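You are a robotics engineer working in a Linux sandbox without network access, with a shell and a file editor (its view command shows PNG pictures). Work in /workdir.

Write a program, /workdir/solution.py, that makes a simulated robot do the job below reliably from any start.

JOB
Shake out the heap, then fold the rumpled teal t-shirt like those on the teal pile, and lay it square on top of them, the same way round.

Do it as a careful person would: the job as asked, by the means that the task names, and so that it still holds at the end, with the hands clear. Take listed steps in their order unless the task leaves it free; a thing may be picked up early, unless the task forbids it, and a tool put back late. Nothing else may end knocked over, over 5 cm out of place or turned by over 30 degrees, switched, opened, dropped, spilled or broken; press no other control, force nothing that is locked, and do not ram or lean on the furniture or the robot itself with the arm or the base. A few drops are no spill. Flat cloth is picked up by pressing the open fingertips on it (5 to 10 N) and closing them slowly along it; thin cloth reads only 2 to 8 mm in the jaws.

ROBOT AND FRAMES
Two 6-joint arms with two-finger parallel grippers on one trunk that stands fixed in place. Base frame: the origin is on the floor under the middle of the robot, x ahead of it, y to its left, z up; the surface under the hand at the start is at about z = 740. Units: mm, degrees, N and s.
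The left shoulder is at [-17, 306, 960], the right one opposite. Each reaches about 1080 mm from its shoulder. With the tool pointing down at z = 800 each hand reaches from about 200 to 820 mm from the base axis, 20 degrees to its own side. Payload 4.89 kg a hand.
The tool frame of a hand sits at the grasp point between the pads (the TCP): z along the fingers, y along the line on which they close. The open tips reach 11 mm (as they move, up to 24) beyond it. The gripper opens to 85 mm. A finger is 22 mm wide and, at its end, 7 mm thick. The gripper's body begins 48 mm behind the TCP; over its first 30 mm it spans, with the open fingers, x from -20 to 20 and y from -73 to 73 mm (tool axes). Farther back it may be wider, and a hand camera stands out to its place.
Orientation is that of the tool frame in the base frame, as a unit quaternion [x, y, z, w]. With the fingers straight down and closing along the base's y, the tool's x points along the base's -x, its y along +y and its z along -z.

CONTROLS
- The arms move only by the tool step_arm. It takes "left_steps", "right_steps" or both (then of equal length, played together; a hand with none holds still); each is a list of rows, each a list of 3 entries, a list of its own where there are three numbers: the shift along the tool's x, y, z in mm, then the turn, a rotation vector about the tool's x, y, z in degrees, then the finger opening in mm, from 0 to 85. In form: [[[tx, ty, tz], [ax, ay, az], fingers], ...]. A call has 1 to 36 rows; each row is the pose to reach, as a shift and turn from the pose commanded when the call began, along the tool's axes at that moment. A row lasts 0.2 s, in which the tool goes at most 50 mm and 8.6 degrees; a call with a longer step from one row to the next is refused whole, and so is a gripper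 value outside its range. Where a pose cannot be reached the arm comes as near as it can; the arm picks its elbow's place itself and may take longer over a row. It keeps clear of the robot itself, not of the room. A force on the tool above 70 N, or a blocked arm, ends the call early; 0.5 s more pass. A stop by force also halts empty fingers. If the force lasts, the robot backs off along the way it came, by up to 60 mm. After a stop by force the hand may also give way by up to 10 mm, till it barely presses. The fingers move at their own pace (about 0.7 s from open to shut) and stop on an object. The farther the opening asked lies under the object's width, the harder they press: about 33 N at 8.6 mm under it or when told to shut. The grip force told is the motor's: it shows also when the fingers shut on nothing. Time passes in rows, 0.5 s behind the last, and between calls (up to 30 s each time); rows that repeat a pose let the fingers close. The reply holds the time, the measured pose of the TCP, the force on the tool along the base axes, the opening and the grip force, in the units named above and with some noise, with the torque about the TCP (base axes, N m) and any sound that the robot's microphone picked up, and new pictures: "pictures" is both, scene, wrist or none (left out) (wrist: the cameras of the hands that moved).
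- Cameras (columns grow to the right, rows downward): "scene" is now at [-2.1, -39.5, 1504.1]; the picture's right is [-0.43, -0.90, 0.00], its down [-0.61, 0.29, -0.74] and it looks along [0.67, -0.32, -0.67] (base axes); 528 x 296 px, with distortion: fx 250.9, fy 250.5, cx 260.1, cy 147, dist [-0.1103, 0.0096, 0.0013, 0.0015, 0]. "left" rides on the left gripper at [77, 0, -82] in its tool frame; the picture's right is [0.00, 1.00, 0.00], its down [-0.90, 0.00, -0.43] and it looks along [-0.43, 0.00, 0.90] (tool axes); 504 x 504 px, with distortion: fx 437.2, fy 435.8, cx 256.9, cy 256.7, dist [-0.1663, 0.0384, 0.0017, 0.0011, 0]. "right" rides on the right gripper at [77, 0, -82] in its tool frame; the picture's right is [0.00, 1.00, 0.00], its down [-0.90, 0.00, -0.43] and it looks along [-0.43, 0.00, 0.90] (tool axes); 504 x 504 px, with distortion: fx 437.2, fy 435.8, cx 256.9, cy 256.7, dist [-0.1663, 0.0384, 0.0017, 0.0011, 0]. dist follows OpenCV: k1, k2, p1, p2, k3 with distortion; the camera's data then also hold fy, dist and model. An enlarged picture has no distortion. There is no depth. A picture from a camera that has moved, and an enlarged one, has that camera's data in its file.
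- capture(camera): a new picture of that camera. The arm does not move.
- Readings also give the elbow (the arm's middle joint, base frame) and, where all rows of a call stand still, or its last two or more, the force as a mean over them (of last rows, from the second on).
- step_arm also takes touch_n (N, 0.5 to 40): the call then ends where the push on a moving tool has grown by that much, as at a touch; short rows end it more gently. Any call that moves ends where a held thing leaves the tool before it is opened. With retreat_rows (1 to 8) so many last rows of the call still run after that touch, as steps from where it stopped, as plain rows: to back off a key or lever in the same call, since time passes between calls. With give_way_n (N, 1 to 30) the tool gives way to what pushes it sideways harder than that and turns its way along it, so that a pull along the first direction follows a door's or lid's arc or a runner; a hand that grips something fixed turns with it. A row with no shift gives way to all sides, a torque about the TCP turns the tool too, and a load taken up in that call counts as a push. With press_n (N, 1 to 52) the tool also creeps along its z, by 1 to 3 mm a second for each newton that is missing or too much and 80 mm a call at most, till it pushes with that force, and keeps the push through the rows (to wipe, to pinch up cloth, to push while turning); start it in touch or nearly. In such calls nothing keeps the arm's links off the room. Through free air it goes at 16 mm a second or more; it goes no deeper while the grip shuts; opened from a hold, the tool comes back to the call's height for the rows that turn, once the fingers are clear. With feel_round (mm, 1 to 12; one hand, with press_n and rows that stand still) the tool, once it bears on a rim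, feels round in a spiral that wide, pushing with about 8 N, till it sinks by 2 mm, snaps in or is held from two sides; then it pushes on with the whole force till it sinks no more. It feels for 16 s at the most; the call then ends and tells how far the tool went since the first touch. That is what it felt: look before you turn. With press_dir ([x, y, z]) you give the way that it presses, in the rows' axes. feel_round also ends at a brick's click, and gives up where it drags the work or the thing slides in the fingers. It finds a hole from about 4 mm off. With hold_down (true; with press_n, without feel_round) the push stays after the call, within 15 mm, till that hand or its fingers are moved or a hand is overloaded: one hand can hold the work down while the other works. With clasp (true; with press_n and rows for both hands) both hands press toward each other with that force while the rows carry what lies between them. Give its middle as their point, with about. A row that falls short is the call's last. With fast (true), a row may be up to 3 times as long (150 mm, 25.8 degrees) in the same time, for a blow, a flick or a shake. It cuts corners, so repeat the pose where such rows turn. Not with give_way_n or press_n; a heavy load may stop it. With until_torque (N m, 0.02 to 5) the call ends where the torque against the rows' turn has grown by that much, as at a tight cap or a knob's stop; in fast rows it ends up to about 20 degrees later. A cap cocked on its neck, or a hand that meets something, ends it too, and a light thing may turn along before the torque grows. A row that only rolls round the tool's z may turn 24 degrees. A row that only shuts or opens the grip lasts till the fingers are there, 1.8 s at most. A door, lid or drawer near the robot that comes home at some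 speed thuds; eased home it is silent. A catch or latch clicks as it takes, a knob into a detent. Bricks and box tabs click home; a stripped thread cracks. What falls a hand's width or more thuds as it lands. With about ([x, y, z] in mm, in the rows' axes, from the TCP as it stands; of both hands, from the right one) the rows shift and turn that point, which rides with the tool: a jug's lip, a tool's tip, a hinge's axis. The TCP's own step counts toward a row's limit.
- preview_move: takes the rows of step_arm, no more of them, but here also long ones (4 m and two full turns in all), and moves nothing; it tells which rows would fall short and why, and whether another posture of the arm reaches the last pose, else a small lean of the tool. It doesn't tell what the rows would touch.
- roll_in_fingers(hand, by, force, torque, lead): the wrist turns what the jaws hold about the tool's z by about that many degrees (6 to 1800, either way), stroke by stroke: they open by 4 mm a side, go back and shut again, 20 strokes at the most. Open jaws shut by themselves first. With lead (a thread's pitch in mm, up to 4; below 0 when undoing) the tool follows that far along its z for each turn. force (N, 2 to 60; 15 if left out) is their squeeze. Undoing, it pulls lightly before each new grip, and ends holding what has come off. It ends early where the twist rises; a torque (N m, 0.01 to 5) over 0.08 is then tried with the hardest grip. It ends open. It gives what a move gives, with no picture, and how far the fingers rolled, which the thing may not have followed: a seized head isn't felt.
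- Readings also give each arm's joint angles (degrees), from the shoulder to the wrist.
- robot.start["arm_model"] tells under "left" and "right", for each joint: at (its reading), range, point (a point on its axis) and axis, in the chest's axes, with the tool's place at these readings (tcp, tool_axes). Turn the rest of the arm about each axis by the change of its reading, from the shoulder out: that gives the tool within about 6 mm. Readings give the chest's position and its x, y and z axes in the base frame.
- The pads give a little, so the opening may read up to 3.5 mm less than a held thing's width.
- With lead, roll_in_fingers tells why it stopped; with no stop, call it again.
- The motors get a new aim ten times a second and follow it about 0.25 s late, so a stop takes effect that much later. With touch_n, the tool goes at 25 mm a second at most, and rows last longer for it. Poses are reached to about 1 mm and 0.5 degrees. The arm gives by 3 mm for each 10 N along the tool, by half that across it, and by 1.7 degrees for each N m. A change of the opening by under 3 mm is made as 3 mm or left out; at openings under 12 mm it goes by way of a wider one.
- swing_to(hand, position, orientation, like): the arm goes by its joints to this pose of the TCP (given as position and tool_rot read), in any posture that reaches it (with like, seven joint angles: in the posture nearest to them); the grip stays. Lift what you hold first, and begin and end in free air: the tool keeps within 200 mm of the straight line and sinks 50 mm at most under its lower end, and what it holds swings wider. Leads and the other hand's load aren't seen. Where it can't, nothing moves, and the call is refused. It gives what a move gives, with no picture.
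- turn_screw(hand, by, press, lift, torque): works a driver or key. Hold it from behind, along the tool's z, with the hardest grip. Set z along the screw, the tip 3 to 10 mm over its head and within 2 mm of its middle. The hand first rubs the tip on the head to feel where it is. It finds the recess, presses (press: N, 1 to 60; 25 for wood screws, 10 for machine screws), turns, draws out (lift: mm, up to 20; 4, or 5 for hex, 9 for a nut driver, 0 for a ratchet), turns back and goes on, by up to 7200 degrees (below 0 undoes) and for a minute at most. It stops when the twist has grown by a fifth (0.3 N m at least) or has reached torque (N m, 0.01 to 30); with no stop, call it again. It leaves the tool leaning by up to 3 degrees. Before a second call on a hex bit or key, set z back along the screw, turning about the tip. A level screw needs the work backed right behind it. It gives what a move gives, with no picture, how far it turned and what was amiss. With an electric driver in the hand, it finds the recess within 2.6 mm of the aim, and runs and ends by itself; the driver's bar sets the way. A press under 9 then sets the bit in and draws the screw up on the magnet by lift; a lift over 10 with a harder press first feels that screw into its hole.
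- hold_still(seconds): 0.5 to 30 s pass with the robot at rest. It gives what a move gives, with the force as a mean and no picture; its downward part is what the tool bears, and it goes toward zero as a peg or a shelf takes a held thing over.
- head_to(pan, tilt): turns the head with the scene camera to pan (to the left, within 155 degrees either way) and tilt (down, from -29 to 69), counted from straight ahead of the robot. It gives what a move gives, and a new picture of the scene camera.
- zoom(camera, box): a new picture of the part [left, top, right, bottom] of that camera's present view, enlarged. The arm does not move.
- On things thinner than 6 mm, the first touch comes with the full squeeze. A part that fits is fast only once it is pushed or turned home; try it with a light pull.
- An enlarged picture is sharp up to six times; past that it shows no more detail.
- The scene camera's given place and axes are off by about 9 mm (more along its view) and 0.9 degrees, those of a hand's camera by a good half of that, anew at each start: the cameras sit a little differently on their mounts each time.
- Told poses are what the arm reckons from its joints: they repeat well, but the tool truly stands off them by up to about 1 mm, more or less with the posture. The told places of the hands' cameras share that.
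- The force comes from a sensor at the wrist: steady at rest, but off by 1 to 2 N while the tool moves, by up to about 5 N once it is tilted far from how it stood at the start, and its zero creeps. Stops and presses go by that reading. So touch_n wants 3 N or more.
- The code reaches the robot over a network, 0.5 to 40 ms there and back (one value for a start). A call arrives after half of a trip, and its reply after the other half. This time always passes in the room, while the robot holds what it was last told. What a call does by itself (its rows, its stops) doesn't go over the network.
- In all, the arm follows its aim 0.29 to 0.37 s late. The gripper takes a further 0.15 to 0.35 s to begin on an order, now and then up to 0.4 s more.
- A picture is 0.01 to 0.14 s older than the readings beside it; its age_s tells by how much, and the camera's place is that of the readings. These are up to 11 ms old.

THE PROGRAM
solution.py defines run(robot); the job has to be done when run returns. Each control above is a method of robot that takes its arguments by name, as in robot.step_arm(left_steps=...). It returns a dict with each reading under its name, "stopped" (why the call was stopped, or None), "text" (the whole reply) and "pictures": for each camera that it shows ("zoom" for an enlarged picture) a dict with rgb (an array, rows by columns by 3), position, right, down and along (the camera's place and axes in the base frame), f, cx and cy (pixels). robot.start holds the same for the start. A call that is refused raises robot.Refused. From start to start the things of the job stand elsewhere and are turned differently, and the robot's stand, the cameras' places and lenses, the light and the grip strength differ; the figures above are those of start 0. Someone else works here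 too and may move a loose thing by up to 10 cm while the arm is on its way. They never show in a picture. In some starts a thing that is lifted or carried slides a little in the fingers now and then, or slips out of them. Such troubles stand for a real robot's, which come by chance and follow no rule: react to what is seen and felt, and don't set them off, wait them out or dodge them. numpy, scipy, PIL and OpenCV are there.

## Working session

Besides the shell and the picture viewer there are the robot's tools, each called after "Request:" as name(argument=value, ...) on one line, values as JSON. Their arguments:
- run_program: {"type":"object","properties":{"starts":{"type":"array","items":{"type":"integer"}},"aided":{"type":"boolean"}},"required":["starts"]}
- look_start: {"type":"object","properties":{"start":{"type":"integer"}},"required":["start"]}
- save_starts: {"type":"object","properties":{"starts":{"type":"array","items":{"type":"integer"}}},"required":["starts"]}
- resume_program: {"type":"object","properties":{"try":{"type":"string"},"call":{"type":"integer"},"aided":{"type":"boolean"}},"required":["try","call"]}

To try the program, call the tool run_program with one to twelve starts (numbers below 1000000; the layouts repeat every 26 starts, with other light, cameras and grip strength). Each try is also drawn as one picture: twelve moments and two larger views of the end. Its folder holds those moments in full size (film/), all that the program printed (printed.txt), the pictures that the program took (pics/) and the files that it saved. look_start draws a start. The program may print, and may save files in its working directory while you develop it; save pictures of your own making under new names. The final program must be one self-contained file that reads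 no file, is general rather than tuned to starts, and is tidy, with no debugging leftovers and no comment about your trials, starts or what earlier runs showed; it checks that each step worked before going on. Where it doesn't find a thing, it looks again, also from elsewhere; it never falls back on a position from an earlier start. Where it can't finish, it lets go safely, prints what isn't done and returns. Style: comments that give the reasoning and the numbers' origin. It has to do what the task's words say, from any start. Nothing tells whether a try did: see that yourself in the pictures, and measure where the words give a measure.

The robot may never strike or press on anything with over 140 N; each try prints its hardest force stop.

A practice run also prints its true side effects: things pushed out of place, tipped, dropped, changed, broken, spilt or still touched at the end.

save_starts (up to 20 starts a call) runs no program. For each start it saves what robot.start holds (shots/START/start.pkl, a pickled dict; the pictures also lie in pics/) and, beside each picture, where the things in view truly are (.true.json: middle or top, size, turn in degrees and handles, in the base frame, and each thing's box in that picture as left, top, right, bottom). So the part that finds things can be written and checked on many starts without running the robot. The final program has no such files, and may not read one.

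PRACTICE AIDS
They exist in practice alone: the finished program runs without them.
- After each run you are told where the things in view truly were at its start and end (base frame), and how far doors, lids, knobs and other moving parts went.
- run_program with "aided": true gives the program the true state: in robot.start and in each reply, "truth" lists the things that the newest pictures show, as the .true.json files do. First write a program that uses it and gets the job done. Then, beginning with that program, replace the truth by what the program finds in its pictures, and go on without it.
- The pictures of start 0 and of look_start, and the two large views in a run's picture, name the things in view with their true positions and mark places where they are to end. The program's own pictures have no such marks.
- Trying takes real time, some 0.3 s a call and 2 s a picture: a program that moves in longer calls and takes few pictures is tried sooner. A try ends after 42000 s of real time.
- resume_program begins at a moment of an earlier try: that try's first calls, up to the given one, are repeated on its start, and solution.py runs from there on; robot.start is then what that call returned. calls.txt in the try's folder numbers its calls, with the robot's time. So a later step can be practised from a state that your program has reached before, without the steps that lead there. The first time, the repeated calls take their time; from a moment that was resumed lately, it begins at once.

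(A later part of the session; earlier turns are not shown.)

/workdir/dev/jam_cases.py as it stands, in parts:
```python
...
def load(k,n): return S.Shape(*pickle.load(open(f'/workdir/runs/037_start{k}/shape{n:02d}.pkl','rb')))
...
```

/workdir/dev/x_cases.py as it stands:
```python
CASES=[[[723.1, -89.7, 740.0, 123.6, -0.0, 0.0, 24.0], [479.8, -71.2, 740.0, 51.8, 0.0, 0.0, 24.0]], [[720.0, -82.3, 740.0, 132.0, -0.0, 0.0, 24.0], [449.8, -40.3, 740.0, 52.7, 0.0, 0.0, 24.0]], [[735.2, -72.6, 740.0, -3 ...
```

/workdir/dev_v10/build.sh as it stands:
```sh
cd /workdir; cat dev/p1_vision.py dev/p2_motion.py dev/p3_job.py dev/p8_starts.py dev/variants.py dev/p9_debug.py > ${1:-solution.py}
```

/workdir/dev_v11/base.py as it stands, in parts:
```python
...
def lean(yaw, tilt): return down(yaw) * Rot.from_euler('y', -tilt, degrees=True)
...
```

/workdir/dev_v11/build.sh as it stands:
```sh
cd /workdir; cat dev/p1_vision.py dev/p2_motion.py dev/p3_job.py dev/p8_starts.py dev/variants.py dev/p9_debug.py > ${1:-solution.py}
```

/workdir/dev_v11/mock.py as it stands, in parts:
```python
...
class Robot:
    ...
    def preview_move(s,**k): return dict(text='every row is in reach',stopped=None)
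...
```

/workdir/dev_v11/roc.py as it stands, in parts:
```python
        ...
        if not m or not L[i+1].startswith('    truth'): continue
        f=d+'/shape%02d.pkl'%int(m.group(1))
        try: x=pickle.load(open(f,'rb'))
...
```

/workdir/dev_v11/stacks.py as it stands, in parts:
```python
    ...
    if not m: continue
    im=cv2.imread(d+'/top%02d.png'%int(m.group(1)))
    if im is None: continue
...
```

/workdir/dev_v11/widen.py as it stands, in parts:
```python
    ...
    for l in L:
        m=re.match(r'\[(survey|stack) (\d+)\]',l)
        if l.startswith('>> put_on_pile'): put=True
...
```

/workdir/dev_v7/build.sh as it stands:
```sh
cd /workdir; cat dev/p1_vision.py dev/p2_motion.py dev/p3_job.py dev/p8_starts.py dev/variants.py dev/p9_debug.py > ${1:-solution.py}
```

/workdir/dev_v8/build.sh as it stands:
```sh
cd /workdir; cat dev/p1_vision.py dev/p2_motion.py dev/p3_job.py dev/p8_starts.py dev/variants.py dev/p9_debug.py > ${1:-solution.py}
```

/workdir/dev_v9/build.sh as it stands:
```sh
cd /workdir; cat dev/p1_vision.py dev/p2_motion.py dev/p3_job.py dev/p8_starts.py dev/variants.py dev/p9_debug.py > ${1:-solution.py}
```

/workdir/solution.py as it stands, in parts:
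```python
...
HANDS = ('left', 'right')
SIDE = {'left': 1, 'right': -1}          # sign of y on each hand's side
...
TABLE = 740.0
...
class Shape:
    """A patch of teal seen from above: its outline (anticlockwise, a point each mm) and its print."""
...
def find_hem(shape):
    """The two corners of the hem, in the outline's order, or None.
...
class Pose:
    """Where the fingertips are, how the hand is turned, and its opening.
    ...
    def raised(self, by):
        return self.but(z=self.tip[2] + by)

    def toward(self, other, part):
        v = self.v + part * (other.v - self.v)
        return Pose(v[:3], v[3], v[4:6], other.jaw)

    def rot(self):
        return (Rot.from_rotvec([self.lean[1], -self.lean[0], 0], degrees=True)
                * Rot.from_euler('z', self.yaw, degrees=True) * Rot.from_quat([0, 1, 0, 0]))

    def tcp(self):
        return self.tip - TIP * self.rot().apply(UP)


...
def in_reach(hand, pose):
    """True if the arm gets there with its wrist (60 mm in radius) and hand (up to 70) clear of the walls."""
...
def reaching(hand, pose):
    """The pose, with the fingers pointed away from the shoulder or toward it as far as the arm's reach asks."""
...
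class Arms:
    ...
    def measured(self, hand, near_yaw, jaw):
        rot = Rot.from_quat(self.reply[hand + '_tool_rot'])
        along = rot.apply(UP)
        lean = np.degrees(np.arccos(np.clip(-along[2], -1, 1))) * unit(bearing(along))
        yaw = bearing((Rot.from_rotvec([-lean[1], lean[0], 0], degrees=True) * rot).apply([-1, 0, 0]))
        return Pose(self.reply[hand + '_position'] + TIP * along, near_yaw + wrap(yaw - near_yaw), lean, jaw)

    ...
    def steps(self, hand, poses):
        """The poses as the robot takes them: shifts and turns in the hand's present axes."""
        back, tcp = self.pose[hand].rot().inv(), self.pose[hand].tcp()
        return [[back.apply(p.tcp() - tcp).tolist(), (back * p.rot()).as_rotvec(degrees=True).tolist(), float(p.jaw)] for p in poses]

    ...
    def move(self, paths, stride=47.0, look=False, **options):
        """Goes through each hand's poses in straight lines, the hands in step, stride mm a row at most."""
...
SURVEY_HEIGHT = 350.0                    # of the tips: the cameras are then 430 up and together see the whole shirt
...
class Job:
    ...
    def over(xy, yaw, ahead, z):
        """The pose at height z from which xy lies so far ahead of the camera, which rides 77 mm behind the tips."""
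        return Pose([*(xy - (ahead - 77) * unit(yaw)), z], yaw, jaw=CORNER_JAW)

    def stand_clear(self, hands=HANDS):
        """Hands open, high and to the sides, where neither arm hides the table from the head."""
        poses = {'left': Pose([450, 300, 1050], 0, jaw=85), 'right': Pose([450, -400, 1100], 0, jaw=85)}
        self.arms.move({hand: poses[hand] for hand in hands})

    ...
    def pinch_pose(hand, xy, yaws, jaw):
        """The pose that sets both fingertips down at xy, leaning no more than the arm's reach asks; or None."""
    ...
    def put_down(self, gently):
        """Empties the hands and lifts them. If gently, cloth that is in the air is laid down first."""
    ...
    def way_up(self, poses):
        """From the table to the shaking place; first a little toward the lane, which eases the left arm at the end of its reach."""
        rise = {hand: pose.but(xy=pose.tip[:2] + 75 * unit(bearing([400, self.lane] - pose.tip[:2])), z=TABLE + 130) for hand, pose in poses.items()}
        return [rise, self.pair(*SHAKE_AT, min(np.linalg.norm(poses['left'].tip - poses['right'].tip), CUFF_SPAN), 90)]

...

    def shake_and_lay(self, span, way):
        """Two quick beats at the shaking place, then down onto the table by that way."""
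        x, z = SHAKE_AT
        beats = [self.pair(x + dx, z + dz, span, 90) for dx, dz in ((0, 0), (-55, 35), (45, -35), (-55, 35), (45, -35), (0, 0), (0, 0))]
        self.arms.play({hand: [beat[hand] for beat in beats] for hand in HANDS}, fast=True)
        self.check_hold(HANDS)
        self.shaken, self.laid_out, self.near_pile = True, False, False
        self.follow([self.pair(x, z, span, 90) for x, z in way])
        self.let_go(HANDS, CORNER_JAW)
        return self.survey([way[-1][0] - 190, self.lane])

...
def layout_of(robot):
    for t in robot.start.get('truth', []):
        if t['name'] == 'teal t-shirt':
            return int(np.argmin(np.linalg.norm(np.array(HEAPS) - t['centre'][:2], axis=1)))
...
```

```bash
cd /workdir && cat > dev/x_jam.py <<'E'

def run(robot):
    k = layout_of(robot); job = Job(robot); arms = job.arms; job.lane = 130.
    inner = arms.play
    def play(rows, look=False, **o):
        try: inner(rows, look, **o)
        except Setback as e:
            print('     SHORT', e, '|', arms.reply['text'][:260].replace('\n', ' '), '|', arms.reply['left_joint angles'], arms.reply['right_joint angles'])
            print('      at', *[arms.pose[h].v.round() for h in HANDS], 'aim', *[p[-1].v.round() for p in rows.values()]); raise
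    arms.play = play
    for case in CASES[k % 2:5:2]:
        job.stand_clear()
        poses = {h: Pose(v[:3], v[3], v[4:6], v[6]).raised(12) for h, v in zip(HANDS, case)}
        print('CASE', case)
        arms.move({h: reaching(h, job.over(np.array([570, 130]), -90 * SIDE[h], 240, TABLE + SURVEY_HEIGHT)) for h in HANDS})
        stages = [arms.pose] + [{h: p.raised(130) for h, p in poses.items()}, poses] + job.way_up(poses)
        rows = {hand + '_steps': arms.steps(hand, [a[hand].toward(b[hand], i / 6) for a, b in zip(stages, stages[1:]) for i in range(1, 7)]) for hand in HANDS}
        print('  preview', robot.preview_move(**rows)['text'])
        try:
            for n, s in enumerate(stages[1:]):
                arms.move(s); print('  stage', n, 'ok')
        except Setback:
            for _ in range(2):
                try: job.put_down(False); print('  put_down ok'); break
                except Setback: pass
            else:
                for h, p in (('right', Pose([450, -400, 1100], 0, jaw=85)), ('left', Pose([450, 300, 1050], 0, jaw=85))):
                    try:
                        arms.reply = robot.swing_to(hand=h, position=p.tcp().tolist(), orientation=p.rot().as_quat().tolist(), like=robot.start[h + '_joint angles'])
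                        arms.pose[h] = arms.measured(h, 0, 85); print('  swung', h, arms.pose[h].v.round(), arms.reply[h + '_joint angles'])
                    except robot.Refused as e: print('  refused', h, e)
    for _ in range(40): print(' ' * 100)
E
sh dev/build.sh; cat dev/x_cases.py dev/x_jam.py >> solution.py; python3 -c "import ast;ast.parse(open('solution.py').read())"
```

```text
(no output)
```

Request:
run_program(starts=[0,1], aided=true)

```text
start 0: the program ran to its end; ended at 57 s after 31 calls; force stops 0; side effects: none; picture: runs/038_start0/film.png
truly, at the start (base frame, mm): teal t-shirt middle [752.0, -382.0, 772.0], its own corners (two of the hem, then the upper outer ends) [[673.0, -377.0, 741.0], [746.0, -378.0, 741.0], [789.0, -486.0, 741.0], [707.0, -299.0, 741.0]], the middle of its top edge [833.0, -415.0, 745.0], 20% lying open; folded teal t-shirt middle [401.0, -273.0, 777.0], turned -85.0 degrees; folded teal t-shirt middle [403.0, -279.0, 756.0], turned -88.0 degrees; shirt board middle [401.0, -278.0, 743.0], turned -87.0 degrees
truly, at the end (base frame, mm): teal t-shirt middle [752.0, -382.0, 772.0], its own corners (two of the hem, then the upper outer ends) [[673.0, -377.0, 741.0], [746.0, -378.0, 741.0], [789.0, -486.0, 741.0], [707.0, -299.0, 741.0]], the middle of its top edge [833.0, -415.0, 745.0], 20% lying open; folded teal t-shirt middle [401.0, -273.0, 777.0], turned -85.0 degrees; folded teal t-shirt middle [403.0, -279.0, 756.0], turned -88.0 degrees; shirt board middle [401.0, -278.0, 743.0], turned -87.0 degrees

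start 1: the program ran to its end; ended at 40 s after 17 calls; force stops 0; side effects: none; picture: runs/038_start1/film.png
truly, at the start (base frame, mm): teal t-shirt middle [669.0, -367.0, 772.0], its own corners (two of the hem, then the upper outer ends) [[590.0, -372.0, 741.0], [662.0, -363.0, 741.0], [719.0, -465.0, 741.0], [613.0, -290.0, 741.0]], the middle of its top edge [753.0, -389.0, 745.0], 21% lying open; folded teal t-shirt middle [423.0, -274.0, 777.0], turned -110.0 degrees; folded teal t-shirt middle [418.0, -279.0, 756.0], turned -113.0 degrees; shirt board middle [420.0, -278.0, 743.0], turned -111.0 degrees
truly, at the end (base frame, mm): teal t-shirt middle [669.0, -367.0, 772.0], its own corners (two of the hem, then the upper outer ends) [[590.0, -372.0, 741.0], [662.0, -363.0, 741.0], [719.0, -465.0, 741.0], [613.0, -290.0, 741.0]], the middle of its top edge [753.0, -389.0, 745.0], 21% lying open; folded teal t-shirt middle [423.0, -274.0, 777.0], turned -110.0 degrees; folded teal t-shirt middle [418.0, -279.0, 756.0], turned -113.0 degrees; shirt board middle [420.0, -278.0, 743.0], turned -111.0 degrees
```

```bash
cd /workdir && for k in 0 1; do grep -v '^ *$' runs/038_start$k/printed.txt | sed '/solution.py/,$d' | cut -c1-620; done
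```

```text
CASE [[723.1, -89.7, 740.0, 123.6, -0.0, 0.0, 24.0], [479.8, -71.2, 740.0, 51.8, 0.0, 0.0, 24.0]]
  preview left hand would fall short: row 6, 7, 8, 9, 10, 11, 12, 13, 14, 15, 16, 17, 18, 19 (row 6: joint 6 at its end (1 is at the shoulder); short by 7.0 mm and 33.0 degrees; another posture of the arm reaches the last pose)
  stage 0 ok
  stage 1 ok
  stage 2 ok
     SHORT an arm fell short | t: 15.6 left_position: [645.9, -3.0, 940.1] left_tool_rot: [0.719, -0.695, -0.001, 0.002] left_ft_force: [-0.4, 0.6, -0.2] left_ft_torque: [-0.08, -0.06, 0.0] left_opening: 0.0 left_grasp_force: 23.9 left_joint angles: [25.1, 34.4, 0.0, 74.7, 108.9, 89.8, 116. | [25.1, 34.4, 0.0, 74.7, 108.9, 89.8, 116.9] [32.7, 17.1, 0.0, 101.4, 118.4, 90.1, -24.3]
      at [ 646.   -3.  916. -268.   -0.   -0.    0.] [466.  -0. 913.  57.  -0.  -0.   0.] aim [ 560.  252. 1180.  -90.    0.    0.    0.] [ 560.    8. 1180.   90.    0.    0.    0.]
>> put_down t 15.6 False
     SHORT an arm fell short | t: 20.3 left_position: [600.5, 69.3, 1005.0] left_tool_rot: [0.976, -0.22, 0.003, 0.0] left_ft_force: [-1.0, 0.0, 0.4] left_ft_torque: [0.01, -0.15, 0.0] left_opening: 85.1 left_grasp_force: 0.1 left_joint angles: [21.0, 21.1, 0.0, 85.3, 106.6, 90.0, 175.5] le | [21.0, 21.1, 0.0, 85.3, 106.6, 90.0, 175.5] [22.6, 2.6, 0.0, 105.5, 108.1, 89.8, -19.6]
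      at [601.  69. 981. 155.   0.  -0.  85.] [ 462. -106.  997.   42.   -0.    0.   85.] aim [ 450.  300. 1050.    0.    0.    0.   85.] [ 450. -400. 1100.    0.    0.    0.   85.]
>> put_down t 20.3 False
  put_down ok
CASE [[735.2, -72.6, 740.0, -38.1, 0.0, -0.0, 24.0], [479.2, -39.2, 740.0, 74.5, 0.0, 0.0, 24.0]]
  preview left hand would fall short: row 19, 20 (row 19: the arm would meet the other arm; short by 8.0 mm and 1.0 degrees; another posture of the arm reaches the last pose)
right hand would fall short: row 20 (row 20: the arm would meet the other arm; short by 47.0 mm and 2.0 degrees; another posture of the arm reaches the last pose)
  stage 0 ok
  stage 1 ok
  stage 2 ok
     SHORT an arm fell short | t: 38.0 left_position: [653.3, 10.7, 941.7] left_tool_rot: [0.392, 0.92, -0.004, -0.003] left_ft_force: [-0.1, -0.1, 0.3] left_ft_torque: [0.04, -0.02, -0.01] left_opening: 0.0 left_grasp_force: 24.2 left_joint angles: [23.7, 34.2, 0.0, 74.8, 108.7, 89.5, -22. | [23.7, 34.2, 0.0, 74.8, 108.7, 89.5, -22.5] [34.7, 18.6, 0.0, 97.8, 116.6, 90.1, -42.1]
      at [653.  11. 918. -46.  -0.  -0.   0.] [467.  24. 922.  77.   0.  -0.   0.] aim [ 560.  259. 1180.  -90.    0.    0.    0.] [ 560.    1. 1180.   90.    0.    0.    0.]
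>> put_down t 38.0 False
     SHORT an arm fell short | t: 40.3 left_position: [653.3, 10.5, 950.7] left_tool_rot: [0.392, 0.92, -0.002, -0.004] left_ft_force: [-0.3, -0.1, -0.4] left_ft_torque: [0.01, -0.03, 0.0] left_opening: 39.9 left_grasp_force: 0.0 left_joint angles: [23.8, 33.8, 0.0, 73.9, 107.4, 89.8, -22.4 | [23.8, 33.8, 0.0, 73.9, 107.4, 89.8, -22.4] [34.7, 16.6, 0.0, 94.7, 111.4, 90.1, -42.1]
      at [653.  10. 927. -46.  -1.  -0.  40.] [467.  24. 960.  77.   0.  -0.  40.] aim [653.  11. 960. -46.  -0.  -0.  40.] [467.  24. 960.  77.   0.  -0.  40.]
>> put_down t 40.3 False
  put_down ok
CASE [[356.1, 179.1, 740.0, -38.3, 0.0, -0.0, 24.0], [367.9, -12.3, 740.0, 37.6, 0.0, 0.0, 24.0]]
  preview left hand would fall short: row 18 (row 18: the arm would meet the other arm; short by 23.0 mm and 0.0 degrees; another posture of the arm reaches the last pose)
right hand would fall short: row 18, 19 (row 18: the arm would meet the other arm; short by 12.0 mm and 0.0 degrees; another posture of the arm reaches the last pose)
  stage 0 ok
  stage 1 ok
     SHORT an arm fell short | t: 53.5 left_position: [400.1, 138.7, 868.5] left_tool_rot: [0.345, 0.938, -0.026, 0.006] left_ft_force: [5.4, 30.9, 1.9] left_ft_torque: [-2.29, 0.47, -1.18] left_opening: 22.8 left_grasp_force: 0.1 left_joint angles: [20.2, 4.6, 0.0, 129.9, 135.2, 87.0, -20. | [20.2, 4.6, 0.0, 129.9, 135.2, 87.0, -20.2] [41.3, 18.4, 0.0, 109.6, 129.5, 88.9, 1.7]
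      at [400. 137. 845. -40.  -0.  -3.  24.] [381.  48. 859.  40.   0.   2.  24.] aim [406. 123. 870. -38.   0.   0.  24.] [384.  61. 870.  38.   0.   0.  24.]
>> put_down t 53.5 False
     SHORT an arm fell short | t: 55.5 left_position: [401.5, 138.6, 871.5] left_tool_rot: [0.344, 0.938, -0.038, 0.004] left_ft_force: [7.8, 29.4, 6.9] left_ft_torque: [-2.6, 0.97, -1.18] left_opening: 40.3 left_grasp_force: 1.1 left_joint angles: [19.3, 4.2, 0.0, 129.7, 134.3, 85.6, -21.0 | [19.3, 4.2, 0.0, 129.7, 134.3, 85.6, -21.0] [41.6, 17.8, 0.0, 108.9, 128.3, 89.4, 1.7]
      at [401. 137. 848. -40.  -1.  -4.  40.] [382.  48. 867.  40.   1.   1.  40.] aim [400. 137. 960. -40.  -0.  -3.  40.] [400.  48. 960.  40.   0.   2.  40.]
>> put_down t 55.5 False
     SHORT an arm fell short | t: 57.0 left_position: [402.9, 137.9, 873.9] left_tool_rot: [0.34, 0.94, -0.04, -0.002] left_ft_force: [11.1, 25.9, 11.8] left_ft_torque: [-2.45, 1.45, -0.9] left_opening: 40.7 left_grasp_force: 1.9 left_joint angles: [19.2, 4.3, 0.0, 128.9, 132.8, 85.4, -20.6 | [19.2, 4.3, 0.0, 128.9, 132.8, 85.4, -20.6] [41.9, 17.4, 0.0, 107.8, 126.3, 90.4, 1.9]
      at [402. 136. 850. -40.  -2.  -4.  40.] [383.  47. 876.  40.   1.   0.  40.] aim [401. 137. 960. -40.  -1.  -4.  40.] [400.  48. 960.  40.   1.   1.  40.]
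  refused right it found no way there; nothing moved
  refused left it found no way there; nothing moved
CASE [[720.0, -82.3, 740.0, 132.0, -0.0, 0.0, 24.0], [449.8, -40.3, 740.0, 52.7, 0.0, 0.0, 24.0]]
  preview left hand would fall short: row 5, 6, 7, 8, 9, 10, 11, 12, 13, 14, 15, 16, 17, 18, 19, 20 (row 5: joint 6 at its end (1 is at the shoulder); short by 14.0 mm and 66.0 degrees; another posture of the arm reaches the last pose)
  stage 0 ok
  stage 1 ok
  stage 2 ok
     SHORT an arm fell short | t: 16.4 left_position: [636.5, 25.3, 960.9] left_tool_rot: [-0.672, 0.741, 0.001, -0.002] left_ft_force: [0.3, -0.2, -0.3] left_ft_torque: [0.03, 0.04, -0.02] left_opening: 0.0 left_grasp_force: 27.4 left_joint angles: [23.3, 30.3, 0.0, 78.1, 108.2, 89.8, 107. | [23.3, 30.3, 0.0, 78.1, 108.2, 89.8, 107.7] [35.4, 17.1, 0.0, 98.7, 115.8, 90.0, -24.6]
      at [636.  25. 937.  84.  -0.  -0.   0.] [454.  24. 930.  60.   0.   0.   0.] aim [ 560.  267. 1180.  -90.    0.    0.    0.] [ 560.   -7. 1180.   90.    0.    0.    0.]
>> put_down t 16.4 False
  put_down ok
CASE [[719.5, -104.4, 740.0, 110.1, -0.0, 0.0, 24.0], [539.5, -88.8, 740.0, 76.4, 0.0, 0.0, 24.0]]
  preview left hand would fall short: row 6, 7, 8, 9, 10, 11, 12, 13, 14, 15, 16, 17, 18, 19 (row 6: joint 6 at its end (1 is at the shoulder); short by 10.0 mm and 45.0 degrees; another posture of the arm reaches the last pose)
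  stage 0 ok
  stage 1 ok
     SHORT an arm fell short | t: 33.5 left_position: [709.4, -88.3, 795.3] left_tool_rot: [0.795, -0.607, 0.002, -0.002] left_ft_force: [0.5, 0.1, -0.3] left_ft_torque: [-0.03, 0.07, -0.03] left_opening: 23.7 left_grasp_force: 0.1 left_joint angles: [28.7, 56.4, 0.0, 57.4, 114.0, 90.2, 134 | [28.7, 56.4, 0.0, 57.4, 114.0, 90.2, 134.0] [22.7, 29.3, 0.0, 109.0, 138.1, 90.2, -53.6]
      at [710. -88. 771. 105.   0.   0.  24.] [533. -78. 772.  76.  -0.  -0.  24.] aim [659. -60. 870. 110.   0.   0.  24.] [499. -26. 870.  76.   0.   0.  24.]
>> put_down t 33.5 False
  put_down ok
```

```bash
cd /workdir && cat > /tmp/r.py <<'E'
import numpy as np,importlib.util
sp=importlib.util.spec_from_file_location('sol','/workdir/runs/037_start242/solution.py'); S=importlib.util.module_from_spec(sp); sp.loader.exec_module(S)
for yaw in (90,-90,75,105):
  print('right hand yaw',yaw)
  for y in (230,260,290,320,350):
    print(y,[ (lambda p: None if p is None else int(np.linalg.norm(p.lean)))(S.Job.pinch_pose('right',np.array([x,y],float),[yaw],38)) for x in (580,620,660,700,740,780)])
for x,y,z in ((572,290,425),(572,260,425),(600,200,335),(642,0,30)):
    p=S.reaching('right',S.Pose([x,y,740+z],90)); print(x,y,z,p.lean.round(),S.in_reach('right',p))
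    p=S.reaching('left',S.Pose([x-244,y,740+z],90)); print('   left',p.lean.round(),S.in_reach('left',p))
for x in (250,270,290,310):
  for z in (330,400,445):
    print(x,z,[ (S.reaching(h,S.Pose([x,130+S.SIDE[h]*sp_/2,740+z],-90*S.SIDE[h])).lean.round().tolist()) for h in S.HANDS for sp_ in (300,500)])
E
python3 /tmp/r.py
cat > dev/hems.py <<'E'
"""hems.py out runs...: every state after a shake, with the hem that find_hem gives"""
import sys,re,glob,cv2,pickle,numpy as np,importlib.util
sp=importlib.util.spec_from_file_location('sol','/workdir/solution.py'); S=importlib.util.module_from_spec(sp); sp.loader.exec_module(S)
ims=[]
for d in sys.argv[2:]:
    cur=[];first=True
    for l in open(d+'/printed.txt'):
        if l.startswith('>> '): cur.append(l.split()[1])
        m=re.match(r'\[(survey|stack) (\d+)\]',l)
        if m:
            n=int(m.group(2))
            if cur and cur[-1]=='shake_and_lay':
                if not first:
                    s=S.Shape(*pickle.load(open(d+'/shape%02d.pkl'%n,'rb'))); c=(s.outline.min(0)+s.outline.max(0))/2
                    im=cv2.imread(d+'/top%02d.png'%n); hem=S.find_hem(s)
                    px=lambda p:(int(c[1]+290-p[1]),int(c[0]+270-p[0]))
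                    if hem: cv2.line(im,px(hem[0]['place']),px(hem[1]['place']),(0,0,255),9)
                    im=cv2.resize(im,(160,149),interpolation=cv2.INTER_AREA); cv2.putText(im,'%s/%d %d'%(d[-3:],n,s.area/1400),(2,12),0,.42,(0,255,255),1); ims.append(im)
                first=False
            cur=[]
while len(ims)%12: ims.append(ims[0]*0)
cv2.imwrite(sys.argv[1],np.vstack([np.hstack(ims[i:i+12]) for i in range(0,len(ims),12)]))
E
python3 dev/hems.py view/a.png runs/037_*
```

```text
right hand yaw 90
230 [0, 0, 0, 4, 12, 24]
260 [0, 0, 4, 12, 20, 32]
290 [0, 0, 8, 16, 28, None]
320 [0, 8, 16, 24, 36, None]
350 [8, 16, 24, 32, None, None]
right hand yaw -90
230 [0, 0, 0, 4, 12, 24]
260 [0, 0, 4, 12, 20, 32]
290 [0, 0, 8, 16, 28, None]
320 [0, 8, 16, 24, 36, None]
350 [8, 16, 24, 32, None, None]
right hand yaw 75
230 [0, 0, 0, 3, 12, 20]
260 [0, 0, 4, 8, 16, 24]
290 [0, 0, 7, 16, 24, 32]
320 [0, 8, 12, 20, 28, None]
350 [7, 12, 20, 28, 36, None]
right hand yaw 105
230 [0, 0, 0, 4, 20, 36]
260 [0, 0, 4, 16, 28, None]
290 [0, 0, 12, 24, None, None]
320 [0, 12, 20, 32, None, None]
350 [12, 20, 28, None, None, None]
572 290 425 [12. 16.] True
   left [0. 0.] True
572 260 425 [10. 13.] True
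   left [0. 0.] True
600 200 335 [1. 2.] True
   left [0. 0.] True
642 0 30 [0. 0.] True
   left [0. 0.] True
250 330 [[-5.0, 4.0], [-14.0, 3.0], [0.0, 0.0], [0.0, 0.0]]
250 400 [[-5.0, 4.0], [-14.0, 3.0], [0.0, 0.0], [0.0, 0.0]]
250 445 [[-5.0, 4.0], [-14.0, 3.0], [0.0, 0.0], [0.0, 0.0]]
270 330 [[-2.0, 1.0], [-10.0, 2.0], [0.0, 0.0], [0.0, 0.0]]
270 400 [[-2.0, 1.0], [-10.0, 2.0], [0.0, 0.0], [0.0, 0.0]]
270 445 [[-2.0, 1.0], [-10.0, 2.0], [0.0, 0.0], [0.0, 0.0]]
290 330 [[0.0, 0.0], [-6.0, 1.0], [0.0, 0.0], [0.0, 0.0]]
290 400 [[0.0, 0.0], [-6.0, 1.0], [0.0, 0.0], [0.0, 0.0]]
290 445 [[0.0, 0.0], [-6.0, 1.0], [0.0, 0.0], [0.0, 0.0]]
310 330 [[0.0, 0.0], [-2.0, 0.0], [0.0, 0.0], [0.0, 0.0]]
310 400 [[0.0, 0.0], [-2.0, 0.0], [0.0, 0.0], [0.0, 0.0]]
310 445 [[0.0, 0.0], [-2.0, 0.0], [0.0, 0.0], [0.0, 0.0]]
```

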